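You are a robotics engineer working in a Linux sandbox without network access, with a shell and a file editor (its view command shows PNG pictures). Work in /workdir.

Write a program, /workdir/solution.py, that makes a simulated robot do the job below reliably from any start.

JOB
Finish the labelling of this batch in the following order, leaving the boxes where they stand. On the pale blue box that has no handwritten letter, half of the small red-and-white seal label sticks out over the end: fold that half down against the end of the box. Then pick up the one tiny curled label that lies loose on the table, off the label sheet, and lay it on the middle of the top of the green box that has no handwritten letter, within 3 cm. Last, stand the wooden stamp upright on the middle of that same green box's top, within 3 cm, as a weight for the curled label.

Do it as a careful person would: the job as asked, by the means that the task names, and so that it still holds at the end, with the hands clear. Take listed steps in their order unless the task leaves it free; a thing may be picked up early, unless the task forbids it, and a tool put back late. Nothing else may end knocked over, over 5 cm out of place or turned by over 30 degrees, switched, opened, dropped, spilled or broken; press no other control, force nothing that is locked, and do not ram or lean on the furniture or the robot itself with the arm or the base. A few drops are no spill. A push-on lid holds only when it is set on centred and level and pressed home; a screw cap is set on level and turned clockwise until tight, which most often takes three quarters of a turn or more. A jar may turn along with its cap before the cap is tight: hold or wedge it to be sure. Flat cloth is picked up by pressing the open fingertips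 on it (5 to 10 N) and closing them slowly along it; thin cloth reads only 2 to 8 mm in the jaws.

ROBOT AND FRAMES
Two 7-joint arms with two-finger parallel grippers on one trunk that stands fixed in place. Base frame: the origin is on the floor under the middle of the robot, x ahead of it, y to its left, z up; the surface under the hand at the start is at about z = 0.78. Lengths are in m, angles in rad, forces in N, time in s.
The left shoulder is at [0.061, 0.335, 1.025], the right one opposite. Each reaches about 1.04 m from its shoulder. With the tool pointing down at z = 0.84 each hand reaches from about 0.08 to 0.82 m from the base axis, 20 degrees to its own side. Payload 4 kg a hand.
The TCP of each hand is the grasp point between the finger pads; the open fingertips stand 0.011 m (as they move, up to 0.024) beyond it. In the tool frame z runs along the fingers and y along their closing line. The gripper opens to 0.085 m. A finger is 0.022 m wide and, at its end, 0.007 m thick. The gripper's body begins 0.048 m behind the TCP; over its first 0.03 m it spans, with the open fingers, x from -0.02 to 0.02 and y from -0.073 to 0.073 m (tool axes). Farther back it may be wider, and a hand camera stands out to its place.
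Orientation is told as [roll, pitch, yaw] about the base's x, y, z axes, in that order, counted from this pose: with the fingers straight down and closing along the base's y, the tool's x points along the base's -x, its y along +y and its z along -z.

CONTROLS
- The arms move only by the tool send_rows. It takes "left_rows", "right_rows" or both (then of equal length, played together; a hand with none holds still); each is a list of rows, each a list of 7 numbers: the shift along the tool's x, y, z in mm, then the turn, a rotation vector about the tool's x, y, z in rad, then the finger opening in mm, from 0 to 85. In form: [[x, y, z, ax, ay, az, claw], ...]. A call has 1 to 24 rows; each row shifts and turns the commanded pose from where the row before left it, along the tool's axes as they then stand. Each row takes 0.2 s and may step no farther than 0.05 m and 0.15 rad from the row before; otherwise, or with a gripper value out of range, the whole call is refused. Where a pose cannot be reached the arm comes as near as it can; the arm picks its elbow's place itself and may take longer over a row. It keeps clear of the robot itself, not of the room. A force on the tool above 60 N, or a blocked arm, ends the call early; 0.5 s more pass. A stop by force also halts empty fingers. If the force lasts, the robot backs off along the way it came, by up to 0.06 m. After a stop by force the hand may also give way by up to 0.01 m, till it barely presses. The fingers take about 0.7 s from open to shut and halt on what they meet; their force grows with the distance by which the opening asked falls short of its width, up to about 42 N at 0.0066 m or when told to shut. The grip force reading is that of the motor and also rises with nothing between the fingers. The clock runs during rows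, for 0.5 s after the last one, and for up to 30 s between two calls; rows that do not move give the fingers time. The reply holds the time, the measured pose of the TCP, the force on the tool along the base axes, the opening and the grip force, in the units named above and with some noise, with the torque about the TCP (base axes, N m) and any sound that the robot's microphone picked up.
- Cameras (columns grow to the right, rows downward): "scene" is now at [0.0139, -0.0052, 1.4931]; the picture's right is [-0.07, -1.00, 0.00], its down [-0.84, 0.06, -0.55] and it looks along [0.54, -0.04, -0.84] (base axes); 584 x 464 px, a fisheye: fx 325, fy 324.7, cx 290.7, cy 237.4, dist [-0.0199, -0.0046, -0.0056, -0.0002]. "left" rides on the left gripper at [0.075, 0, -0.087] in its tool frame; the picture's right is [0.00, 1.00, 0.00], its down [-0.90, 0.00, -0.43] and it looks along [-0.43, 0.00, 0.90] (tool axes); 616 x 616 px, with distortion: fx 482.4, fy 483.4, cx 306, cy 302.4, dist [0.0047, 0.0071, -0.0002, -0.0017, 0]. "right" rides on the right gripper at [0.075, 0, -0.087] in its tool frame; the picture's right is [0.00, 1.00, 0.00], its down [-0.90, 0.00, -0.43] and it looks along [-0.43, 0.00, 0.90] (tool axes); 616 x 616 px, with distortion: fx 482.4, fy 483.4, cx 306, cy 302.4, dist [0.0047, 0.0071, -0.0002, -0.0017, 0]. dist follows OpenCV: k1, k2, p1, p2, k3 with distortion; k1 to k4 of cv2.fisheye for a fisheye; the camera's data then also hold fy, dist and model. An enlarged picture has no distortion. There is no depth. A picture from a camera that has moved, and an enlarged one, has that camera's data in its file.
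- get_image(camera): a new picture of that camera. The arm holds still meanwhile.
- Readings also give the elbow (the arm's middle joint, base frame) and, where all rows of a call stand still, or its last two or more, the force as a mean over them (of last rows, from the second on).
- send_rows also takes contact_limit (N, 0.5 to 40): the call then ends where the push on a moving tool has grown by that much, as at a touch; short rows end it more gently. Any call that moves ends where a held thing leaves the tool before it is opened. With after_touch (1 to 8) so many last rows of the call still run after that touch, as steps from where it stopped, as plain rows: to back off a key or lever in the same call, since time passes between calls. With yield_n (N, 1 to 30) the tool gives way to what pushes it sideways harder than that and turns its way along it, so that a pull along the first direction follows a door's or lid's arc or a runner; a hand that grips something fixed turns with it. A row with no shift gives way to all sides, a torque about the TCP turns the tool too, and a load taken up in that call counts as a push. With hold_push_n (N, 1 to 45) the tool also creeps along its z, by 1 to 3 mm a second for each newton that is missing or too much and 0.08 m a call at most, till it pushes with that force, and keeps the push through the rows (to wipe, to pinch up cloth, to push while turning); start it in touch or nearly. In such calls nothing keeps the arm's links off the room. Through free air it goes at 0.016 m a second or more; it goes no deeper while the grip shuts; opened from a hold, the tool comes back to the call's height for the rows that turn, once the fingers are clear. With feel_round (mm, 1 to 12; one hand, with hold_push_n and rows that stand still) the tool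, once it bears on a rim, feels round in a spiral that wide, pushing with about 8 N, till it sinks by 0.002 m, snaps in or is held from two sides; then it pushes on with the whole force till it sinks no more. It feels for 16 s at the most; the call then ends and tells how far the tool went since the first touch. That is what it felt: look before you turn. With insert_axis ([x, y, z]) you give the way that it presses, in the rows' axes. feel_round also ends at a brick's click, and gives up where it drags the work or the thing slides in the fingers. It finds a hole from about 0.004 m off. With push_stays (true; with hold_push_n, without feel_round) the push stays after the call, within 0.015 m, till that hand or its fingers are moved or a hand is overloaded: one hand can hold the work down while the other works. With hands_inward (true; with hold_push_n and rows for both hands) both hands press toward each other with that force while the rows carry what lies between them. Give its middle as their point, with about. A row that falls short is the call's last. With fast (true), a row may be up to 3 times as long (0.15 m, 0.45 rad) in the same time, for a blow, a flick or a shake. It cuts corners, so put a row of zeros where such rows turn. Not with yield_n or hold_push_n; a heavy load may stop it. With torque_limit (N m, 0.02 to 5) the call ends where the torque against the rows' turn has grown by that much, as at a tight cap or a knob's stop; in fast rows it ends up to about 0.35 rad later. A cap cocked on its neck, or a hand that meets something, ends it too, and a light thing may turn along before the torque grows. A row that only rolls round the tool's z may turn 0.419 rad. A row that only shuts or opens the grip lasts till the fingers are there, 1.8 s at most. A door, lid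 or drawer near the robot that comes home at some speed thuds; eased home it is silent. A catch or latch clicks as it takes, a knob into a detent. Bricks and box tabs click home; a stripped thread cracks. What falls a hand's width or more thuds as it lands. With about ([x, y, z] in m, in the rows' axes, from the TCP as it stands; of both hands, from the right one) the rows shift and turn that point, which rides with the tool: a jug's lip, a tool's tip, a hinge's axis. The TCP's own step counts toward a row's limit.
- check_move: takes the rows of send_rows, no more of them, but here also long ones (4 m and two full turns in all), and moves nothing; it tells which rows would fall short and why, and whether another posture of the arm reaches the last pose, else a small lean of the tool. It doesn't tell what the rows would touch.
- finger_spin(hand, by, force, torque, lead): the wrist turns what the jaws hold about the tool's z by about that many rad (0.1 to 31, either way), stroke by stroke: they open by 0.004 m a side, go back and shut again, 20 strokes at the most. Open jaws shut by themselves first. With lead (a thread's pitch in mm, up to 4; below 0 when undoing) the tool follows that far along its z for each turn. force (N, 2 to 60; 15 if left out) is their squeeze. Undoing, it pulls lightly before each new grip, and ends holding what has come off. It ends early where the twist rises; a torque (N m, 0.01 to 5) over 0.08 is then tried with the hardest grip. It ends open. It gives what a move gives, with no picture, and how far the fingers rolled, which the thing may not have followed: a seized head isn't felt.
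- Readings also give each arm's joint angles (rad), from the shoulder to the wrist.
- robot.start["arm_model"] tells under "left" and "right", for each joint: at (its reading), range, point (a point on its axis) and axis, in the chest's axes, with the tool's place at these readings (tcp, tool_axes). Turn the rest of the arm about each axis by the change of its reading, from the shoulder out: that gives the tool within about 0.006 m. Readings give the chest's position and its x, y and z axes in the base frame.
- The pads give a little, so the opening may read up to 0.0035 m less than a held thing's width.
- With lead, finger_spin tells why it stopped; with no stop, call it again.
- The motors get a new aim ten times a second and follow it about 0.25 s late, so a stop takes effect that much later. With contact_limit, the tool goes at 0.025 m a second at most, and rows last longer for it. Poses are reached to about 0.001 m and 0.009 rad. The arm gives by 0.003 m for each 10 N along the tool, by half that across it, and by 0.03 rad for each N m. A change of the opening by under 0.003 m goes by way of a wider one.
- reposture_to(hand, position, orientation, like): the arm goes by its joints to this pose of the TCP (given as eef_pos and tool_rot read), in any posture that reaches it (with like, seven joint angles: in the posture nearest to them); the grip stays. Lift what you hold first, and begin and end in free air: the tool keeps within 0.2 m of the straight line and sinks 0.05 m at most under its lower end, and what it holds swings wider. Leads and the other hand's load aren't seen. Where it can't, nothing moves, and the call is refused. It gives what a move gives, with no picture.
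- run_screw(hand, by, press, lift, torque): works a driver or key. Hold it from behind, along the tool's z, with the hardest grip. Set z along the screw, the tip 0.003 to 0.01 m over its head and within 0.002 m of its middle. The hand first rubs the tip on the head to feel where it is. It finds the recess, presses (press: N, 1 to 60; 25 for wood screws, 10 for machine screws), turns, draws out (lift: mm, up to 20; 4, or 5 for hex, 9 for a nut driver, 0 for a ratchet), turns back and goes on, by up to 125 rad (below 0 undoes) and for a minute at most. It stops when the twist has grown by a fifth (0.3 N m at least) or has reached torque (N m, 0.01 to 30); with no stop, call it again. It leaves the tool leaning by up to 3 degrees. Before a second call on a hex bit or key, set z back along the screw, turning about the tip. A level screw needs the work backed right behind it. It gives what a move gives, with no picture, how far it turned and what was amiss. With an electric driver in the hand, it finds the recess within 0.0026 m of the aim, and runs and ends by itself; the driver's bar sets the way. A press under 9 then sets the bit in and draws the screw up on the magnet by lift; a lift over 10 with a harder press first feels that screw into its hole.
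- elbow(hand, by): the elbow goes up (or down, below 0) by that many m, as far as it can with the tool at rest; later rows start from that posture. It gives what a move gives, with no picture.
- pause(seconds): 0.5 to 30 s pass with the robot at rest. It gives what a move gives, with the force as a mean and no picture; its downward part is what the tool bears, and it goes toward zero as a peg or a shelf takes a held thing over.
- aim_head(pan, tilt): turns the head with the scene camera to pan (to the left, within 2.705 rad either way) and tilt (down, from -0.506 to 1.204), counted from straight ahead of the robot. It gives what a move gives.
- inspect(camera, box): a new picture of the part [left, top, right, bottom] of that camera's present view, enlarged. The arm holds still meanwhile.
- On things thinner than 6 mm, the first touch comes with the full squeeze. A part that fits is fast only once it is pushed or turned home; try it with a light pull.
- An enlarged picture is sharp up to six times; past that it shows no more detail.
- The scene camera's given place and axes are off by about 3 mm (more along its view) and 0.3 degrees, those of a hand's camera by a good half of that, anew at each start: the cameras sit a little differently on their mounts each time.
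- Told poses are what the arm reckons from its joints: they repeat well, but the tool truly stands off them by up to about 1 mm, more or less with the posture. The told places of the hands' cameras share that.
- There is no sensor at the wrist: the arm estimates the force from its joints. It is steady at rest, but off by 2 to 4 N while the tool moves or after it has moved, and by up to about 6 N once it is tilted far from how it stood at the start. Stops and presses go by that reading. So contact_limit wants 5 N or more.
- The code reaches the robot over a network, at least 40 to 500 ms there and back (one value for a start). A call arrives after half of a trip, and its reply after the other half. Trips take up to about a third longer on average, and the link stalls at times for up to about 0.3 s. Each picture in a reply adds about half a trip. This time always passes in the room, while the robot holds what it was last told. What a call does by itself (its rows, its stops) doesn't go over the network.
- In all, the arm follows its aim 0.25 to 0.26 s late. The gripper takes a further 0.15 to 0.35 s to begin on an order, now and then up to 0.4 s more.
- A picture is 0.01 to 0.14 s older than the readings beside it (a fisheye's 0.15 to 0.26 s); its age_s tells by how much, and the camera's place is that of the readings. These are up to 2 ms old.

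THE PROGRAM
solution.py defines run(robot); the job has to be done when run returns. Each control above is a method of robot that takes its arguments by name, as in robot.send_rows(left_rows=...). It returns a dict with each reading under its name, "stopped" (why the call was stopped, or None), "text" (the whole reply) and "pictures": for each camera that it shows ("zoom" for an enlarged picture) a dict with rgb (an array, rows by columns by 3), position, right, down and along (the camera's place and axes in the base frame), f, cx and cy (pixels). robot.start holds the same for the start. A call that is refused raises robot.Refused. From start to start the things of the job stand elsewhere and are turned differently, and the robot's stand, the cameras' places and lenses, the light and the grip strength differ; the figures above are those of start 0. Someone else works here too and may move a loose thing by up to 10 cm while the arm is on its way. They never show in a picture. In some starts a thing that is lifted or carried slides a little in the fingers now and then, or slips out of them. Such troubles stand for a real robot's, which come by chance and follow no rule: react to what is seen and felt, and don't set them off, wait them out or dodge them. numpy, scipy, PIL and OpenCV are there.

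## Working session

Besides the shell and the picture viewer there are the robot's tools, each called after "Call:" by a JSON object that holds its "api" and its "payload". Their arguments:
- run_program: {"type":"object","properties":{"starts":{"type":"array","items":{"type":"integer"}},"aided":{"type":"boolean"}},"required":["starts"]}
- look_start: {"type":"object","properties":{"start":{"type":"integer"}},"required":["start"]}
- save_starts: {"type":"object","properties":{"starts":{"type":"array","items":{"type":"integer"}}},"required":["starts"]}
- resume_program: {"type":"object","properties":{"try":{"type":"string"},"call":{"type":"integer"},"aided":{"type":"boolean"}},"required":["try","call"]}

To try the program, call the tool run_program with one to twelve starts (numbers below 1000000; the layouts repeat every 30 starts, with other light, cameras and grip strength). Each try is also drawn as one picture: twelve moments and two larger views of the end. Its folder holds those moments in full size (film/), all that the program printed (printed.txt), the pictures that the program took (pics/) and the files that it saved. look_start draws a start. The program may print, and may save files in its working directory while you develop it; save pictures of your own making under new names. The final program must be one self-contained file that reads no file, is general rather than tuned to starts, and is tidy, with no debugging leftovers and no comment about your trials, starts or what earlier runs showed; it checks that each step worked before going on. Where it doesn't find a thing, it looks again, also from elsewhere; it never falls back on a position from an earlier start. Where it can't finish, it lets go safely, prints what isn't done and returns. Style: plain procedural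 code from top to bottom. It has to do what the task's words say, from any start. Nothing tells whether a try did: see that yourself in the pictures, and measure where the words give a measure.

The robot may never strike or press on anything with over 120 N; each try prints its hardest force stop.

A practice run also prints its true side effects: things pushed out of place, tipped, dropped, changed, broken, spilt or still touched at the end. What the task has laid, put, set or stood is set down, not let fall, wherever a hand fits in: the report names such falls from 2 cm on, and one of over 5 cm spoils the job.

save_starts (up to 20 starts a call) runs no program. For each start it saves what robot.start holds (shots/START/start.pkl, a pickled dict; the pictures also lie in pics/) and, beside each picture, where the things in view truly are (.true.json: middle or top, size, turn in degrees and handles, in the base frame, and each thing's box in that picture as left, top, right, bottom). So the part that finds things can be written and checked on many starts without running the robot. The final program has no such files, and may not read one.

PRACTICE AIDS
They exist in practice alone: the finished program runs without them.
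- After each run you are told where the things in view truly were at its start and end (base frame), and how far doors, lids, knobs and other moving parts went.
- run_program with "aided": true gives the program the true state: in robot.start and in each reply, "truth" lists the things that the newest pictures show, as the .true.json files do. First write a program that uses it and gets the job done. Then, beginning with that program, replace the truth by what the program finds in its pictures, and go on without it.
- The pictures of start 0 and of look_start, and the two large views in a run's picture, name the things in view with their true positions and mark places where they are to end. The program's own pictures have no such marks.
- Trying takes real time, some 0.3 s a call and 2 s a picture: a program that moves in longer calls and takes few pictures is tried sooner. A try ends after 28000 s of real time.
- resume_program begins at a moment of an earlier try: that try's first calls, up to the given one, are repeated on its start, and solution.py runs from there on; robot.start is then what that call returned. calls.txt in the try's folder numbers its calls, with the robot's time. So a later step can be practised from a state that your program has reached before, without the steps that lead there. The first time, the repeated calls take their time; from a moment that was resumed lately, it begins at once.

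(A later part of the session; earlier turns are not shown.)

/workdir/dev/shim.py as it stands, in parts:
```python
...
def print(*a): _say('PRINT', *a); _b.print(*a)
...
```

Call:
{"api": "run_program", "payload": {"starts": [60659,70003,70097,70184,70275,70366,70458,70549,70641,70732,70823,70915], "aided": false}}

```text
start 60659: the program ran to its end; ended at 186 s after 125 calls; force stops 0; side effects: none; picture: runs/046_start60659/film.png
truly, at the start (base frame, m): seal end of the loosely sealed speaker box middle [0.707, -0.271, 0.907], turned to 22.0 degrees (shut 0.0, open 90.0); curled stray label middle [0.638, 0.128, 0.78], turned 115.0 degrees; face of the half-sealed charger box top [0.616, 0.03, 0.816], turned 2.0 degrees; rubber stamp middle [0.414, -0.189, 0.819], turned -90.0 degrees; rear flap of the half-sealed charger box middle [0.613, 0.104, 0.796], turned to 0.0 degrees (shut 0.0, open 70.0); seal label middle [0.705, -0.271, 0.899], turned 95.0 degrees; half-sealed charger box middle [0.616, 0.03, 0.798], turned 2.0 degrees; flap of the loosely sealed speaker box middle [0.707, -0.272, 0.874], turned to -0.0 degrees (shut 0.0, open 70.0); curled stray label end middle [0.644, 0.131, 0.784], turned to -64.0 degrees (shut 0.0, open 90.0); seal label middle [0.707, -0.182, 0.899], turned 94.0 degrees; seal end of the sealed speaker box marked f middle [0.711, -0.182, 0.903], turned to 90.0 degrees (shut 0.0, open 90.0); flap of the half-sealed charger box middle [0.619, -0.044, 0.797], turned to 0.0 degrees (shut 0.0, open 70.0); seal label middle [0.621, -0.046, 0.785], turned 2.0 degrees; flap of the sealed speaker box marked f middle [0.708, -0.181, 0.874], turned to -0.0 degrees (shut 0.0, open 70.0); seal label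 middle [0.707, -0.269, 0.837], turned 96.0 degrees; seal label middle [0.698, -0.058, 0.82], turned -83.0 degrees
truly, at the end (base frame, m): curled stray label middle [0.617, 0.031, 0.816], turned 112.0 degrees; face of the half-sealed charger box top [0.616, 0.03, 0.816], turned 2.0 degrees; rubber stamp middle [0.626, 0.033, 0.855], turned -83.0 degrees; flap of the loosely sealed speaker box middle [0.707, -0.272, 0.874], turned to -0.0 degrees (shut 0.0, open 70.0); flap of the sealed speaker box marked e middle [0.708, -0.266, 0.812], turned to 0.0 degrees (shut 0.0, open 70.0)
truly, parts that move: seal end of the loosely sealed speaker box turns from 0 (shut) to 90 (open) degrees: 22 at the start, 22 to 89.9 on the way, 89.9 at the end; rear flap of the half-sealed charger box turns from 0 (shut) to 70 (open) degrees: 0 at the start, 0 to 0 on the way, 0 at the end; flap of the loosely sealed speaker box turns from 0 (shut) to 70 (open) degrees: -0 at the start, -0 to -0 on the way, -0 at the end; curled stray label end turns from 0 (shut) to 90 (open) degrees: -64 at the start, -93.4 to -8.2 on the way, -8.8 at the end; seal end of the sealed speaker box marked f turns from 0 (shut) to 90 (open) degrees: 90 at the start, 90 to 90 on the way, 90 at the end; flap of the half-sealed charger box turns from 0 (shut) to 70 (open) degrees: 0 at the start, 0 to 0 on the way, 0 at the end; flap of the sealed speaker box marked f turns from 0 (shut) to 70 (open) degrees: -0 at the start, -0 to -0 on the way, -0 at the end; flap of the sealed speaker box marked e turns from 0 (shut) to 70 (open) degrees: 0 at the start, 0 to 0 on the way, 0 at the end
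Trouble in stand_stamp: stopped in row 3 (right hand): the held thing left the tool; the commanded pose is now the measured one.
The job is done.

start 70003: the program ran to its end; ended at 139 s after 100 calls; force stops 0; side effects: none; picture: runs/046_start70003/film.png
truly, at the start (base frame, m): seal end of the loosely sealed speaker box middle [0.807, -0.221, 0.907], turned to 22.0 degrees (shut 0.0, open 90.0); curled stray label middle [0.738, 0.178, 0.78], turned 115.0 degrees; face of the half-sealed charger box top [0.716, 0.08, 0.816], turned 2.0 degrees; rubber stamp middle [0.478, -0.292, 0.819], turned -90.0 degrees; rear flap of the half-sealed charger box middle [0.713, 0.154, 0.796], turned to 0.0 degrees (shut 0.0, open 70.0); half-sealed charger box middle [0.716, 0.08, 0.798], turned 2.0 degrees; curled stray label end middle [0.744, 0.181, 0.784], turned to -64.0 degrees (shut 0.0, open 90.0); label sheet middle [0.806, 0.225, 0.78], turned -83.0 degrees; seal label middle [0.798, -0.008, 0.82], turned -83.0 degrees; flap of the sealed charger box marked c middle [0.802, -0.022, 0.832], turned to 0.0 degrees (shut 0.0, open 70.0); seal label middle [0.796, -0.019, 0.811], turned 97.0 degrees; seal end of the sealed charger box marked b middle [0.801, -0.019, 0.816], turned to 90.3 degrees (shut 0.0, open 90.0); flap of the sealed charger box marked b middle [0.798, -0.019, 0.799], turned to 0.0 degrees (shut 0.0, open 70.0); second strip of backing paper middle [0.838, 0.229, 0.78], turned to -4.0 degrees (shut 0.0, open 100.0); end of the label in the sixth column of the first  middle [0.851, 0.225, 0.781], turned to -0.0 degrees (shut 0.0, open 90.0); end of the label in the eighth column of the first middle [0.854, 0.198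, 0.781], turned to -0.0 degrees (shut 0.0, open 90.0)
truly, at the end (base frame, m): curled stray label middle [0.713, 0.08, 0.816], turned 112.0 degrees; face of the half-sealed charger box top [0.716, 0.08, 0.816], turned 2.0 degrees; rubber stamp middle [0.719, 0.082, 0.855], turned -64.0 degrees
truly, parts that move: seal end of the loosely sealed speaker box turns from 0 (shut) to 90 (open) degrees: 22 at the start, 22 to 90.4 on the way, 90.2 at the end; rear flap of the half-sealed charger box turns from 0 (shut) to 70 (open) degrees: 0 at the start, 0 to 0 on the way, 0 at the end; curled stray label end turns from 0 (shut) to 90 (open) degrees: -64 at the start, -90.1 to -0 on the way, -0.3 at the end; flap of the sealed charger box marked c turns from 0 (shut) to 70 (open) degrees: 0 at the start, 0 to 0 on the way, 0 at the end; seal end of the sealed charger box marked b turns from 0 (shut) to 90 (open) degrees: 90.3 at the start, 90.3 to 90.3 on the way, 90.3 at the end; flap of the sealed charger box marked b turns from 0 (shut) to 70 (open) degrees: 0 at the start, 0 to 0 on the way, 0 at the end; second strip of backing paper turns from 0 (shut) to 100 (open) degrees: -4 at the start, -4 to -4 on the way, -4 at the end; end of the label in the sixth column of the first  turns from 0 (shut) to 90 (open) degrees: -0 at the start, -0 to -0 on the way, -0 at the end
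The job is done.

start 70097: the program ran to its end; ended at 161 s after 100 calls; force stops 0; side effects: none; picture: runs/046_start70097/film.png
truly, at the start (base frame, m): seal end of the loosely sealed speaker box middle [0.657, -0.271, 0.907], turned to 22.0 degrees (shut 0.0, open 90.0); curled stray label middle [0.588, 0.128, 0.78], turned 115.0 degrees; face of the half-sealed charger box top [0.566, 0.03, 0.816], turned 2.0 degrees; rubber stamp middle [0.528, -0.227, 0.819], turned -90.0 degrees; rear flap of the half-sealed charger box middle [0.563, 0.104, 0.796], turned to 0.0 degrees (shut 0.0, open 70.0); half-sealed charger box middle [0.566, 0.03, 0.798], turned 2.0 degrees; curled stray label end middle [0.594, 0.131, 0.784], turned to -64.0 degrees (shut 0.0, open 90.0); flap of the half-sealed charger box middle [0.569, -0.044, 0.797], turned to 0.0 degrees (shut 0.0, open 70.0); seal label middle [0.571, -0.046, 0.785], turned 2.0 degrees; label sheet middle [0.656, 0.175, 0.78], turned -83.0 degrees; seal label middle [0.655, -0.271, 0.899], turned 95.0 degrees; flap of the sealed charger box marked c middle [0.652, -0.072, 0.832], turned to 0.0 degrees (shut 0.0, open 70.0); second strip of backing paper middle [0.688, 0.179, 0.78], turned to -4.0 degrees (shut 0.0, open 100.0); seal label middle [0.657, -0.182, 0.899], turned 94.0 degrees; seal end of the sealed speaker box marked f middle [0.661, -0.182, 0.903], turned to 90.0 degrees (shut 0.0, open 90.0); end of the label in the sixth column of the first  middle [0.701, 0.175, 0.781], turned to -0.0 degrees (shut 0.0, open 90.0)
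truly, at the end (base frame, m): curled stray label middle [0.565, 0.03, 0.816], turned 111.0 degrees; face of the half-sealed charger box top [0.566, 0.03, 0.816], turned 2.0 degrees; rubber stamp middle [0.569, 0.033, 0.855], turned -67.0 degrees; flap of the loosely sealed speaker box middle [0.657, -0.272, 0.874], turned to -0.0 degrees (shut 0.0, open 70.0); flap of the sealed speaker box marked e middle [0.658, -0.266, 0.812], turned to 0.0 degrees (shut 0.0, open 70.0); loosely sealed speaker box middle [0.722, -0.266, 0.872], turned -85.0 degrees
truly, parts that move: seal end of the loosely sealed speaker box turns from 0 (shut) to 90 (open) degrees: 22 at the start, 22 to 90.9 on the way, 90.3 at the end; rear flap of the half-sealed charger box turns from 0 (shut) to 70 (open) degrees: 0 at the start, 0 to 0 on the way, 0 at the end; curled stray label end turns from 0 (shut) to 90 (open) degrees: -64 at the start, -89.3 to 0.2 on the way, 0 at the end; flap of the half-sealed charger box turns from 0 (shut) to 70 (open) degrees: 0 at the start, 0 to 0 on the way, 0 at the end; flap of the sealed charger box marked c turns from 0 (shut) to 70 (open) degrees: 0 at the start, 0 to 0 on the way, 0 at the end; second strip of backing paper turns from 0 (shut) to 100 (open) degrees: -4 at the start, -4 to -4 on the way, -4 at the end; seal end of the sealed speaker box marked f turns from 0 (shut) to 90 (open) degrees: 90 at the start, 90 to 90 on the way, 90 at the end; end of the label in the sixth column of the first  turns from 0 (shut) to 90 (open) degrees: -0 at the start, -0 to -0 on the way, -0 at the end
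The job is done.

start 70184: the program ran to its end; ended at 130 s after 96 calls; force stops 0; side effects: none; picture: runs/046_start70184/film.png
truly, at the start (base frame, m): seal end of the loosely sealed speaker box middle [0.707, -0.221, 0.907], turned to 22.0 degrees (shut 0.0, open 90.0); curled stray label middle [0.638, 0.178, 0.78], turned 115.0 degrees; face of the half-sealed charger box top [0.616, 0.08, 0.816], turned 2.0 degrees; rubber stamp middle [0.49, 0.091, 0.819], turned -90.0 degrees; seal label middle [0.705, -0.221, 0.899], turned 95.0 degrees; flap of the loosely sealed speaker box middle [0.707, -0.222, 0.874], turned to -0.0 degrees (shut 0.0, open 70.0); seal label middle [0.707, -0.132, 0.899], turned 94.0 degrees; seal end of the sealed speaker box marked f middle [0.711, -0.132, 0.903], turned to 90.0 degrees (shut 0.0, open 90.0); seal label middle [0.707, -0.219, 0.837], turned 96.0 degrees; flap of the sealed speaker box marked f middle [0.708, -0.131, 0.874], turned to -0.0 degrees (shut 0.0, open 70.0); rear flap of the half-sealed charger box middle [0.613, 0.154, 0.796], turned to 0.0 degrees (shut 0.0, open 70.0); flap of the sealed speaker box marked e middle [0.708, -0.216, 0.812], turned to 0.0 degrees (shut 0.0, open 70.0); half-sealed charger box middle [0.616, 0.08, 0.798], turned 2.0 degrees; seal label middle [0.707, -0.129, 0.837], turned 97.0 degrees; loosely sealed speaker box middle [0.772, -0.216, 0.872], turned -85.0 degrees; curled stray label end middle [0.644, 0.181, 0.784], turned to -64.0 degrees (shut 0.0, open 90.0)
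truly, at the end (base frame, m): curled stray label middle [0.616, 0.082, 0.816], turned 111.0 degrees; face of the half-sealed charger box top [0.616, 0.08, 0.816], turned 2.0 degrees; rubber stamp middle [0.624, 0.085, 0.855], turned -86.0 degrees; flap of the loosely sealed speaker box middle [0.707, -0.222, 0.874], turned to -0.0 degrees (shut 0.0, open 70.0)
truly, parts that move: seal end of the loosely sealed speaker box turns from 0 (shut) to 90 (open) degrees: 22 at the start, 22 to 91.7 on the way, 90.1 at the end; flap of the loosely sealed speaker box turns from 0 (shut) to 70 (open) degrees: -0 at the start, -0 to -0 on the way, -0 at the end; seal end of the sealed speaker box marked f turns from 0 (shut) to 90 (open) degrees: 90 at the start, 90 to 90 on the way, 90 at the end; flap of the sealed speaker box marked f turns from 0 (shut) to 70 (open) degrees: -0 at the start, -0 to -0 on the way, -0 at the end; rear flap of the half-sealed charger box turns from 0 (shut) to 70 (open) degrees: 0 at the start, 0 to 0 on the way, 0 at the end; flap of the sealed speaker box marked e turns from 0 (shut) to 70 (open) degrees: 0 at the start, 0 to 0 on the way, 0 at the end; curled stray label end turns from 0 (shut) to 90 (open) degrees: -64 at the start, -96.3 to -0.1 on the way, -0.2 at the end; flap of the sealed speaker box marked d turns from 0 (shut) to 70 (open) degrees: 0 at the start, 0 to 0 on the way, 0 at the end
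The job is done.

start 70275: the program ran to its end; ended at 161 s after 102 calls; force stops 0; side effects: none; picture: runs/046_start70275/film.png
truly, at the start (base frame, m): seal end of the loosely sealed speaker box middle [0.807, -0.221, 0.907], turned to 22.0 degrees (shut 0.0, open 90.0); curled stray label middle [0.738, 0.178, 0.78], turned 115.0 degrees; face of the half-sealed charger box top [0.716, 0.08, 0.816], turned 2.0 degrees; rubber stamp middle [0.438, 0.026, 0.819], turned -90.0 degrees; seal label middle [0.805, -0.221, 0.899], turned 95.0 degrees; seal label middle [0.807, -0.132, 0.899], turned 94.0 degrees; flap of the loosely sealed speaker box middle [0.807, -0.222, 0.874], turned to -0.0 degrees (shut 0.0, open 70.0); flap of the sealed speaker box marked f middle [0.808, -0.131, 0.874], turned to -0.0 degrees (shut 0.0, open 70.0); seal label middle [0.807, -0.219, 0.837], turned 96.0 degrees; seal label middle [0.807, -0.129, 0.837], turned 97.0 degrees; flap of the sealed speaker box marked e middle [0.808, -0.216, 0.812], turned to 0.0 degrees (shut 0.0, open 70.0); flap of the half-sealed charger box middle [0.719, 0.006, 0.797], turned to 0.0 degrees (shut 0.0, open 70.0); flap of the sealed speaker box marked d middle [0.809, -0.13, 0.812], turned to 0.0 degrees (shut 0.0, open 70.0); flap of the sealed charger box marked c middle [0.802, -0.022, 0.832], turned to 0.0 degrees (shut 0.0, open 70.0); loosely sealed speaker box middle [0.872, -0.216, 0.872], turned -85.0 degrees; seal label middle [0.796, -0.019, 0.811], turned 97.0 degrees
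truly, at the end (base frame, m): curled stray label middle [0.715, 0.079, 0.816], turned 112.0 degrees; face of the half-sealed charger box top [0.716, 0.08, 0.816], turned 2.0 degrees; rubber stamp middle [0.72, 0.082, 0.855], turned -68.0 degrees
truly, parts that move: seal end of the loosely sealed speaker box turns from 0 (shut) to 90 (open) degrees: 22 at the start, 22 to 90.1 on the way, 90.1 at the end; flap of the loosely sealed speaker box turns from 0 (shut) to 70 (open) degrees: -0 at the start, -0 to -0 on the way, -0 at the end; flap of the sealed speaker box marked f turns from 0 (shut) to 70 (open) degrees: -0 at the start, -0 to -0 on the way, -0 at the end; flap of the sealed speaker box marked e turns from 0 (shut) to 70 (open) degrees: 0 at the start, 0 to 0 on the way, 0 at the end; flap of the half-sealed charger box turns from 0 (shut) to 70 (open) degrees: 0 at the start, 0 to 0 on the way, 0 at the end; flap of the sealed speaker box marked d turns from 0 (shut) to 70 (open) degrees: 0 at the start, 0 to 0 on the way, 0 at the end; flap of the sealed charger box marked c turns from 0 (shut) to 70 (open) degrees: 0 at the start, 0 to 0 on the way, 0 at the end; seal end of the sealed speaker box marked f turns from 0 (shut) to 90 (open) degrees: 90 at the start, 90 to 90 on the way, 90 at the end
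The job is done.

start 70366: the program ran to its end; ended at 152 s after 100 calls; force stops 0; side effects: none; picture: runs/046_start70366/film.png
truly, at the start (base frame, m): seal end of the loosely sealed speaker box middle [0.707, -0.271, 0.907], turned to 22.0 degrees (shut 0.0, open 90.0); curled stray label middle [0.638, 0.128, 0.78], turned 115.0 degrees; face of the half-sealed charger box top [0.616, 0.03, 0.816], turned 2.0 degrees; rubber stamp middle [0.61, -0.116, 0.819], turned -90.0 degrees; seal label middle [0.705, -0.271, 0.899], turned 95.0 degrees; flap of the loosely sealed speaker box middle [0.707, -0.272, 0.874], turned to -0.0 degrees (shut 0.0, open 70.0); seal label middle [0.707, -0.269, 0.837], turned 96.0 degrees; half-sealed charger box middle [0.616, 0.03, 0.798], turned 2.0 degrees; flap of the sealed speaker box marked f middle [0.708, -0.181, 0.874], turned to -0.0 degrees (shut 0.0, open 70.0); flap of the sealed speaker box marked e middle [0.708, -0.266, 0.812], turned to 0.0 degrees (shut 0.0, open 70.0); curled stray label end middle [0.644, 0.131, 0.784], turned to -64.0 degrees (shut 0.0, open 90.0); loosely sealed speaker box middle [0.772, -0.266, 0.872], turned -85.0 degrees; pocket speaker middle [0.778, -0.266, 0.867], turned -85.0 degrees; flap of the sealed speaker box marked d middle [0.709, -0.18, 0.812], turned to 0.0 degrees (shut 0.0, open 70.0); sealed speaker box marked f middle [0.773, -0.176, 0.872], turned -86.0 degrees; seal label middle [0.698, -0.058, 0.82], turned -83.0 degrees
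truly, at the end (base frame, m): curled stray label middle [0.613, 0.03, 0.816], turned 112.0 degrees; face of the half-sealed charger box top [0.616, 0.03, 0.816], turned 2.0 degrees; rubber stamp middle [0.621, 0.032, 0.855], turned -78.0 degrees; flap of the loosely sealed speaker box middle [0.707, -0.272, 0.874], turned to -0.0 degrees (shut 0.0, open 70.0); flap of the sealed speaker box marked e middle [0.708, -0.266, 0.812], turned to 0.0 degrees (shut 0.0, open 70.0)
truly, parts that move: seal end of the loosely sealed speaker box turns from 0 (shut) to 90 (open) degrees: 22 at the start, 22 to 90 on the way, 90 at the end; flap of the loosely sealed speaker box turns from 0 (shut) to 70 (open) degrees: -0 at the start, -0 to -0 on the way, -0 at the end; flap of the sealed speaker box marked f turns from 0 (shut) to 70 (open) degrees: -0 at the start, -0 to -0 on the way, -0 at the end; flap of the sealed speaker box marked e turns from 0 (shut) to 70 (open) degrees: 0 at the start, 0 to 0 on the way, 0 at the end; curled stray label end turns from 0 (shut) to 90 (open) degrees: -64 at the start, -91.4 to -8.5 on the way, -8.6 at the end; flap of the sealed speaker box marked d turns from 0 (shut) to 70 (open) degrees: 0 at the start, 0 to 0 on the way, 0 at the end; flap of the sealed charger box marked c turns from 0 (shut) to 70 (open) degrees: 0 at the start, 0 to 0 on the way, 0 at the end; seal end of the sealed speaker box marked f turns from 0 (shut) to 90 (open) degrees: 90 at the start, 90 to 90 on the way, 90 at the end
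The job is done.

start 70458: the program ran to its end; ended at 135 s after 99 calls; force stops 0; side effects: none; picture: runs/046_start70458/film.png
truly, at the start (base frame, m): seal end of the loosely sealed speaker box middle [0.707, -0.321, 0.907], turned to 22.0 degrees (shut 0.0, open 90.0); curled stray label middle [0.638, 0.078, 0.78], turned 115.0 degrees; face of the half-sealed charger box top [0.616, -0.02, 0.816], turned 2.0 degrees; rubber stamp middle [0.517, -0.154, 0.819], turned -90.0 degrees; seal label middle [0.705, -0.321, 0.899], turned 95.0 degrees; seal label middle [0.707, -0.232, 0.899], turned 94.0 degrees; seal end of the sealed speaker box marked f middle [0.711, -0.232, 0.903], turned to 90.0 degrees (shut 0.0, open 90.0); flap of the loosely sealed speaker box middle [0.707, -0.322, 0.874], turned to -0.0 degrees (shut 0.0, open 70.0); flap of the sealed speaker box marked f middle [0.708, -0.231, 0.874], turned to -0.0 degrees (shut 0.0, open 70.0); seal label middle [0.707, -0.319, 0.837], turned 96.0 degrees; seal label middle [0.707, -0.229, 0.837], turned 97.0 degrees; rear flap of the half-sealed charger box middle [0.613, 0.054, 0.796], turned to 0.0 degrees (shut 0.0, open 70.0); flap of the sealed speaker box marked e middle [0.708, -0.316, 0.812], turned to 0.0 degrees (shut 0.0, open 70.0); half-sealed charger box middle [0.616, -0.02, 0.798], turned 2.0 degrees; flap of the sealed speaker box marked d middle [0.709, -0.23, 0.812], turned to 0.0 degrees (shut 0.0, open 70.0); flap of the half-sealed charger box middle [0.619, -0.094, 0.797], turned to 0.0 degrees (shut 0.0, open 70.0)
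truly, at the end (base frame, m): curled stray label middle [0.615, -0.02, 0.816], turned 111.0 degrees; face of the half-sealed charger box top [0.616, -0.02, 0.816], turned 2.0 degrees; rubber stamp middle [0.624, -0.017, 0.855], turned -82.0 degrees; flap of the loosely sealed speaker box middle [0.707, -0.322, 0.874], turned to -0.0 degrees (shut 0.0, open 70.0); flap of the sealed speaker box marked e middle [0.708, -0.316, 0.812], turned to 0.0 degrees (shut 0.0, open 70.0); loosely sealed speaker box middle [0.772, -0.316, 0.872], turned -85.0 degrees; flap of the sealed speaker box marked f middle [0.708, -0.231, 0.874], turned to -0.0 degrees (shut 0.0, open 70.0)
truly, parts that move: seal end of the loosely sealed speaker box turns from 0 (shut) to 90 (open) degrees: 22 at the start, 22 to 90.2 on the way, 90.1 at the end; seal end of the sealed speaker box marked f turns from 0 (shut) to 90 (open) degrees: 90 at the start, 90 to 90 on the way, 90 at the end; flap of the loosely sealed speaker box turns from 0 (shut) to 70 (open) degrees: -0 at the start, -0 to -0 on the way, -0 at the end; flap of the sealed speaker box marked f turns from 0 (shut) to 70 (open) degrees: -0 at the start, -0 to -0 on the way, -0 at the end; rear flap of the half-sealed charger box turns from 0 (shut) to 70 (open) degrees: 0 at the start, 0 to 0 on the way, 0 at the end; flap of the sealed speaker box marked e turns from 0 (shut) to 70 (open) degrees: 0 at the start, 0 to 0 on the way, 0 at the end; flap of the sealed speaker box marked d turns from 0 (shut) to 70 (open) degrees: 0 at the start, 0 to 0 on the way, 0 at the end; flap of the half-sealed charger box turns from 0 (shut) to 70 (open) degrees: 0 at the start, 0 to 0 on the way, 0 at the end
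The job is done.

start 70549: the program ran to its end; ended at 130 s after 96 calls; force stops 0; side effects: none; picture: runs/046_start70549/film.png
truly, at the start (base frame, m): seal end of the loosely sealed speaker box middle [0.707, -0.171, 0.907], turned to 22.0 degrees (shut 0.0, open 90.0); curled stray label middle [0.638, 0.228, 0.78], turned 115.0 degrees; face of the half-sealed charger box top [0.616, 0.13, 0.816], turned 2.0 degrees; rubber stamp middle [0.406, 0.07, 0.819], turned -90.0 degrees; seal label middle [0.705, -0.171, 0.899], turned 95.0 degrees; seal label middle [0.707, -0.082, 0.899], turned 94.0 degrees; seal end of the sealed speaker box marked f middle [0.711, -0.082, 0.903], turned to 90.0 degrees (shut 0.0, open 90.0); flap of the loosely sealed speaker box middle [0.707, -0.172, 0.874], turned to -0.0 degrees (shut 0.0, open 70.0); flap of the sealed speaker box marked f middle [0.708, -0.081, 0.874], turned to -0.0 degrees (shut 0.0, open 70.0); half-sealed charger box middle [0.616, 0.13, 0.798], turned 2.0 degrees; seal label middle [0.707, -0.169, 0.837], turned 96.0 degrees; seal label middle [0.707, -0.079, 0.837], turned 97.0 degrees; flap of the half-sealed charger box middle [0.619, 0.056, 0.797], turned to 0.0 degrees (shut 0.0, open 70.0); curled stray label end middle [0.644, 0.231, 0.784], turned to -64.0 degrees (shut 0.0, open 90.0); flap of the sealed speaker box marked e middle [0.708, -0.166, 0.812], turned to 0.0 degrees (shut 0.0, open 70.0); seal label middle [0.621, 0.054, 0.785], turned 2.0 degrees
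truly, at the end (base frame, m): curled stray label middle [0.614, 0.131, 0.816], turned 114.0 degrees; face of the half-sealed charger box top [0.616, 0.13, 0.816], turned 2.0 degrees; rubber stamp middle [0.621, 0.134, 0.855], turned -73.0 degrees; end of the label in the first column of the first  middle [0.742, 0.341, 0.781], turned to -0.0 degrees (shut 0.0, open 90.0); label in the first column of the first row middle [0.751, 0.343, 0.781], turned -83.0 degrees
truly, parts that move: seal end of the loosely sealed speaker box turns from 0 (shut) to 90 (open) degrees: 22 at the start, 22 to 89.7 on the way, 89.7 at the end; seal end of the sealed speaker box marked f turns from 0 (shut) to 90 (open) degrees: 90 at the start, 90 to 90 on the way, 90 at the end; flap of the loosely sealed speaker box turns from 0 (shut) to 70 (open) degrees: -0 at the start, -0 to -0 on the way, -0 at the end; flap of the sealed speaker box marked f turns from 0 (shut) to 70 (open) degrees: -0 at the start, -0 to -0 on the way, 0 at the end; flap of the half-sealed charger box turns from 0 (shut) to 70 (open) degrees: 0 at the start, 0 to 0 on the way, 0 at the end; curled stray label end turns from 0 (shut) to 90 (open) degrees: -64 at the start, -90.3 to -0.1 on the way, -0.1 at the end; flap of the sealed speaker box marked e turns from 0 (shut) to 70 (open) degrees: 0 at the start, 0 to 0 on the way, 0 at the end; flap of the sealed speaker box marked d turns from 0 (shut) to 70 (open) degrees: 0 at the start, 0 to 0 on the way, 0 at the end
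The job is done.

start 70641: the program ran to its end; ended at 173 s after 100 calls; force stops 0; side effects: none; picture: runs/046_start70641/film.png
truly, at the start (base frame, m): curled stray label middle [0.738, 0.178, 0.78], turned 115.0 degrees; face of the half-sealed charger box top [0.716, 0.08, 0.816], turned 2.0 degrees; rubber stamp middle [0.647, -0.148, 0.819], turned -90.0 degrees; flap of the loosely sealed speaker box middle [0.807, -0.222, 0.874], turned to -0.0 degrees (shut 0.0, open 70.0); rear flap of the half-sealed charger box middle [0.713, 0.154, 0.796], turned to 0.0 degrees (shut 0.0, open 70.0); seal label middle [0.807, -0.219, 0.837], turned 96.0 degrees; half-sealed charger box middle [0.716, 0.08, 0.798], turned 2.0 degrees; flap of the sealed speaker box marked f middle [0.808, -0.131, 0.874], turned to -0.0 degrees (shut 0.0, open 70.0); flap of the sealed speaker box marked e middle [0.808, -0.216, 0.812], turned to 0.0 degrees (shut 0.0, open 70.0); seal label middle [0.807, -0.129, 0.837], turned 97.0 degrees; flap of the half-sealed charger box middle [0.719, 0.006, 0.797], turned to 0.0 degrees (shut 0.0, open 70.0); curled stray label end middle [0.744, 0.181, 0.784], turned to -64.0 degrees (shut 0.0, open 90.0); seal label middle [0.721, 0.004, 0.785], turned 2.0 degrees; flap of the sealed speaker box marked d middle [0.809, -0.13, 0.812], turned to 0.0 degrees (shut 0.0, open 70.0); loosely sealed speaker box middle [0.872, -0.216, 0.872], turned -85.0 degrees
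truly, at the end (base frame, m): curled stray label middle [0.713, 0.082, 0.816], turned 108.0 degrees; face of the half-sealed charger box top [0.716, 0.08, 0.816], turned 2.0 degrees; rubber stamp middle [0.718, 0.084, 0.855], turned -76.0 degrees
truly, parts that move: flap of the loosely sealed speaker box turns from 0 (shut) to 70 (open) degrees: -0 at the start, -0 to -0 on the way, -0 at the end; rear flap of the half-sealed charger box turns from 0 (shut) to 70 (open) degrees: 0 at the start, 0 to 0 on the way, 0 at the end; flap of the sealed speaker box marked f turns from 0 (shut) to 70 (open) degrees: -0 at the start, -0 to -0 on the way, -0 at the end; flap of the sealed speaker box marked e turns from 0 (shut) to 70 (open) degrees: 0 at the start, 0 to 0 on the way, 0 at the end; flap of the half-sealed charger box turns from 0 (shut) to 70 (open) degrees: 0 at the start, 0 to 0 on the way, 0 at the end; curled stray label end turns from 0 (shut) to 90 (open) degrees: -64 at the start, -91.1 to 0.4 on the way, 0.1 at the end; flap of the sealed speaker box marked d turns from 0 (shut) to 70 (open) degrees: 0 at the start, 0 to 0 on the way, 0 at the end; seal end of the loosely sealed speaker box turns from 0 (shut) to 90 (open) degrees: 22 at the start, 22 to 90.1 on the way, 90.1 at the end
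The job is done.

start 70732: the program ran to its end; ended at 135 s after 96 calls; force stops 0; side effects: none; picture: runs/046_start70732/film.png
truly, at the start (base frame, m): seal end of the loosely sealed speaker box middle [0.707, -0.121, 0.907], turned to 22.0 degrees (shut 0.0, open 90.0); curled stray label middle [0.638, 0.278, 0.78], turned 115.0 degrees; face of the half-sealed charger box top [0.616, 0.18, 0.816], turned 2.0 degrees; rubber stamp middle [0.435, 0.018, 0.819], turned -90.0 degrees; rear flap of the half-sealed charger box middle [0.613, 0.254, 0.796], turned to 0.0 degrees (shut 0.0, open 70.0); half-sealed charger box middle [0.616, 0.18, 0.798], turned 2.0 degrees; curled stray label end middle [0.644, 0.281, 0.784], turned to -64.0 degrees (shut 0.0, open 90.0); seal label middle [0.705, -0.121, 0.899], turned 95.0 degrees; flap of the half-sealed charger box middle [0.619, 0.106, 0.797], turned to 0.0 degrees (shut 0.0, open 70.0); seal label middle [0.621, 0.104, 0.785], turned 2.0 degrees; flap of the loosely sealed speaker box middle [0.707, -0.122, 0.874], turned to -0.0 degrees (shut 0.0, open 70.0); seal label middle [0.707, -0.032, 0.899], turned 94.0 degrees; seal end of the sealed speaker box marked f middle [0.711, -0.032, 0.903], turned to 90.0 degrees (shut 0.0, open 90.0); label sheet middle [0.706, 0.325, 0.78], turned -83.0 degrees; flap of the sealed charger box marked c middle [0.702, 0.078, 0.832], turned to 0.0 degrees (shut 0.0, open 70.0); flap of the sealed speaker box marked f middle [0.708, -0.031, 0.874], turned to -0.0 degrees (shut 0.0, open 70.0)
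truly, at the end (base frame, m): curled stray label middle [0.614, 0.18, 0.816], turned 112.0 degrees; face of the half-sealed charger box top [0.616, 0.18, 0.816], turned 2.0 degrees; rubber stamp middle [0.619, 0.179, 0.855], turned -65.0 degrees; label sheet middle [0.706, 0.325, 0.78], turned -83.0 degrees; second strip of backing paper middle [0.738, 0.329, 0.78], turned to -4.0 degrees (shut 0.0, open 100.0)
truly, parts that move: seal end of the loosely sealed speaker box turns from 0 (shut) to 90 (open) degrees: 22 at the start, 22 to 90 on the way, 90 at the end; rear flap of the half-sealed charger box turns from 0 (shut) to 70 (open) degrees: 0 at the start, 0 to 0 on the way, 0 at the end; curled stray label end turns from 0 (shut) to 90 (open) degrees: -64 at the start, -94.3 to -0.8 on the way, -1.8 at the end; flap of the half-sealed charger box turns from 0 (shut) to 70 (open) degrees: 0 at the start, 0 to 0 on the way, 0 at the end; flap of the loosely sealed speaker box turns from 0 (shut) to 70 (open) degrees: -0 at the start, -0 to -0 on the way, -0 at the end; seal end of the sealed speaker box marked f turns from 0 (shut) to 90 (open) degrees: 90 at the start, 90 to 90 on the way, 90 at the end; flap of the sealed charger box marked c turns from 0 (shut) to 70 (open) degrees: 0 at the start, 0 to 0 on the way, 0 at the end; flap of the sealed speaker box marked f turns from 0 (shut) to 70 (open) degrees: -0 at the start, -0 to -0 on the way, -0 at the end
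The job is done.

start 70823: the program ran to its end; ended at 138 s after 100 calls; force stops 0; side effects: none; picture: runs/046_start70823/film.png
truly, at the start (base frame, m): seal end of the loosely sealed speaker box middle [0.757, -0.171, 0.907], turned to 22.0 degrees (shut 0.0, open 90.0); curled stray label middle [0.688, 0.228, 0.78], turned 115.0 degrees; face of the half-sealed charger box top [0.666, 0.13, 0.816], turned 2.0 degrees; rubber stamp middle [0.495, -0.117, 0.819], turned -90.0 degrees; rear flap of the half-sealed charger box middle [0.663, 0.204, 0.796], turned to 0.0 degrees (shut 0.0, open 70.0); half-sealed charger box middle [0.666, 0.13, 0.798], turned 2.0 degrees; seal label middle [0.755, -0.171, 0.899], turned 95.0 degrees; flap of the loosely sealed speaker box middle [0.757, -0.172, 0.874], turned to -0.0 degrees (shut 0.0, open 70.0); flap of the half-sealed charger box middle [0.669, 0.056, 0.797], turned to 0.0 degrees (shut 0.0, open 70.0); seal label middle [0.757, -0.082, 0.899], turned 94.0 degrees; curled stray label end middle [0.694, 0.231, 0.784], turned to -64.0 degrees (shut 0.0, open 90.0); seal end of the sealed speaker box marked f middle [0.761, -0.082, 0.903], turned to 90.0 degrees (shut 0.0, open 90.0); flap of the sealed speaker box marked f middle [0.758, -0.081, 0.874], turned to -0.0 degrees (shut 0.0, open 70.0); seal label middle [0.757, -0.169, 0.837], turned 96.0 degrees; flap of the sealed speaker box marked e middle [0.758, -0.166, 0.812], turned to 0.0 degrees (shut 0.0, open 70.0); seal label middle [0.757, -0.079, 0.837], turned 97.0 degrees
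truly, at the end (base frame, m): curled stray label middle [0.664, 0.131, 0.816], turned 112.0 degrees; face of the half-sealed charger box top [0.666, 0.13, 0.816], turned 2.0 degrees; rubber stamp middle [0.67, 0.133, 0.855], turned -79.0 degrees
truly, parts that move: seal end of the loosely sealed speaker box turns from 0 (shut) to 90 (open) degrees: 22 at the start, 22 to 90.2 on the way, 90.2 at the end; rear flap of the half-sealed charger box turns from 0 (shut) to 70 (open) degrees: 0 at the start, 0 to 0 on the way, 0 at the end; flap of the loosely sealed speaker box turns from 0 (shut) to 70 (open) degrees: -0 at the start, -0 to -0 on the way, -0 at the end; flap of the half-sealed charger box turns from 0 (shut) to 70 (open) degrees: 0 at the start, 0 to 0 on the way, 0 at the end; curled stray label end turns from 0 (shut) to 90 (open) degrees: -64 at the start, -89.5 to 0.6 on the way, -0.1 at the end; seal end of the sealed speaker box marked f turns from 0 (shut) to 90 (open) degrees: 90 at the start, 90 to 90 on the way, 90 at the end; flap of the sealed speaker box marked f turns from 0 (shut) to 70 (open) degrees: -0 at the start, -0 to -0 on the way, -0 at the end; flap of the sealed speaker box marked e turns from 0 (shut) to 70 (open) degrees: 0 at the start, 0 to 0 on the way, 0 at the end
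The job is done.

start 70915: the program ran to its end; ended at 148 s after 100 calls; force stops 0; side effects: none; picture: runs/046_start70915/film.png
truly, at the start (base frame, m): seal end of the loosely sealed speaker box middle [0.807, -0.221, 0.907], turned to 22.0 degrees (shut 0.0, open 90.0); curled stray label middle [0.738, 0.178, 0.78], turned 115.0 degrees; face of the half-sealed charger box top [0.716, 0.08, 0.816], turned 2.0 degrees; rubber stamp middle [0.728, -0.134, 0.819], turned -90.0 degrees; seal label middle [0.805, -0.221, 0.899], turned 95.0 degrees; flap of the loosely sealed speaker box middle [0.807, -0.222, 0.874], turned to -0.0 degrees (shut 0.0, open 70.0); seal label middle [0.807, -0.132, 0.899], turned 94.0 degrees; seal end of the sealed speaker box marked f middle [0.811, -0.132, 0.903], turned to 90.0 degrees (shut 0.0, open 90.0); flap of the sealed speaker box marked f middle [0.808, -0.131, 0.874], turned to -0.0 degrees (shut 0.0, open 70.0); seal label middle [0.807, -0.219, 0.837], turned 96.0 degrees; seal label middle [0.807, -0.129, 0.837], turned 97.0 degrees; half-sealed charger box middle [0.716, 0.08, 0.798], turned 2.0 degrees; flap of the sealed speaker box marked e middle [0.808, -0.216, 0.812], turned to 0.0 degrees (shut 0.0, open 70.0); flap of the half-sealed charger box middle [0.719, 0.006, 0.797], turned to 0.0 degrees (shut 0.0, open 70.0); flap of the sealed speaker box marked d middle [0.809, -0.13, 0.812], turned to 0.0 degrees (shut 0.0, open 70.0); loosely sealed speaker box middle [0.872, -0.216, 0.872], turned -85.0 degrees
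truly, at the end (base frame, m): curled stray label middle [0.715, 0.079, 0.817], turned 112.0 degrees; face of the half-sealed charger box top [0.717, 0.08, 0.816], turned 2.0 degrees; rubber stamp middle [0.724, 0.084, 0.856], turned -75.0 degrees
truly, parts that move: seal end of the loosely sealed speaker box turns from 0 (shut) to 90 (open) degrees: 22 at the start, 22 to 90 on the way, 90 at the end; flap of the loosely sealed speaker box turns from 0 (shut) to 70 (open) degrees: -0 at the start, -0 to -0 on the way, -0 at the end; seal end of the sealed speaker box marked f turns from 0 (shut) to 90 (open) degrees: 90 at the start, 90 to 90 on the way, 90 at the end; flap of the sealed speaker box marked f turns from 0 (shut) to 70 (open) degrees: -0 at the start, -0 to -0 on the way, -0 at the end; flap of the sealed speaker box marked e turns from 0 (shut) to 70 (open) degrees: 0 at the start, 0 to 0 on the way, 0 at the end; flap of the half-sealed charger box turns from 0 (shut) to 70 (open) degrees: 0 at the start, 0 to 0 on the way, 0 at the end; flap of the sealed speaker box marked d turns from 0 (shut) to 70 (open) degrees: 0 at the start, 0 to 0 on the way, 0 at the end; flap of the sealed charger box marked c turns from 0 (shut) to 70 (open) degrees: 0 at the start, 0 to 0 on the way, 0 at the end
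The job is done.
```

```bash
cd /workdir && cmp solution.py dev/final_v3.py && echo "solution.py is the version that was run" && python - <<'E'
import numpy as np
d={60659:((.617,.031),(.616,.03),(.626,.033)),70003:((.713,.08),(.716,.08),(.719,.082)),70097:((.565,.03),(.566,.03),(.569,.033)),
70184:((.616,.082),(.616,.08),(.624,.085)),70275:((.715,.079),(.716,.08),(.72,.082)),70366:((.613,.03),(.616,.03),(.621,.032)),
70458:((.615,-.02),(.616,-.02),(.624,-.017)),70549:((.614,.131),(.616,.13),(.621,.134)),70641:((.713,.082),(.716,.08),(.718,.084)),
70732:((.614,.18),(.616,.18),(.619,.179)),70823:((.664,.131),(.666,.13),(.67,.133)),70915:((.715,.079),(.717,.08),(.724,.084))}
for k,(l,b,s) in d.items():
    print(k,"label %.1f mm  stamp %.1f mm"%(1e3*np.linalg.norm(np.subtract(l,b)),1e3*np.linalg.norm(np.subtract(s,b))))
E
for d in runs/046_*; do echo "== $d"; cat $d/printed.txt; done; sed -n 88,125p runs/046_start60659/calls.txt | cut -c1-170; ls runs/046_start70915/film
```

```text
solution.py is the version that was run
60659 label 1.4 mm  stamp 10.4 mm
70003 label 3.0 mm  stamp 3.6 mm
70097 label 1.0 mm  stamp 4.2 mm
70184 label 2.0 mm  stamp 9.4 mm
70275 label 1.4 mm  stamp 4.5 mm
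70366 label 3.0 mm  stamp 5.4 mm
70458 label 1.0 mm  stamp 8.5 mm
70549 label 2.2 mm  stamp 6.4 mm
70641 label 3.6 mm  stamp 4.5 mm
70732 label 2.0 mm  stamp 3.2 mm
70823 label 2.2 mm  stamp 5.0 mm
70915 label 2.2 mm  stamp 8.1 mm
== runs/046_start60659
Trouble in stand_stamp: stopped in row 3 (right hand): the held thing left the tool; the commanded pose is now the measured one.
The job is done.
== runs/046_start70003
The job is done.
== runs/046_start70097
The job is done.
== runs/046_start70184
The job is done.
== runs/046_start70275
The job is done.
== runs/046_start70366
The job is done.
== runs/046_start70458
The job is done.
== runs/046_start70549
The job is done.
== runs/046_start70641
The job is done.
== runs/046_start70732
The job is done.
== runs/046_start70823
The job is done.
== runs/046_start70915
The job is done.
88 119.7 s send_rows
89 122.6 s reposture_to
90 124.6 s send_rows
91 124.8 s get_image
92 127.5 s reposture_to
93 128.6 s send_rows
94 128.7 s get_image
95 131.0 s send_rows
96 132.1 s send_rows
97 132.2 s get_image
98 135.5 s send_rows
99 135.7 s get_image
100 139.2 s send_rows
101 139.3 s get_image
102 141.3 s send_rows
103 142.7 s send_rows
104 146.6 s send_rows
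105 146.8 s get_image
106 148.1 s send_rows
107 149.9 s send_rows
108 151.6 s send_rows
109 152.8 s send_rows
110 154.6 s send_rows
111 157.0 s send_rows
112 158.1 s send_rows
113 161.9 s send_rows
114 163.6 s send_rows
115 165.3 s send_rows
116 166.8 s send_rows
117 167.8 s send_rows
118 171.9 s reposture_to
119 173.4 s send_rows
120 177.0 s reposture_to
121 178.2 s send_rows
122 178.5 s get_image
123 180.8 s send_rows
124 184.4 s reposture_to
125 185.4 s send_rows
00_0s.png
01_10s.png
02_21s.png
03_38s.png
04_45s.png
05_63s.png
06_74s.png
07_88s.png
08_98s.png
09_121s.png
10_136s.png
11_148s.png
```

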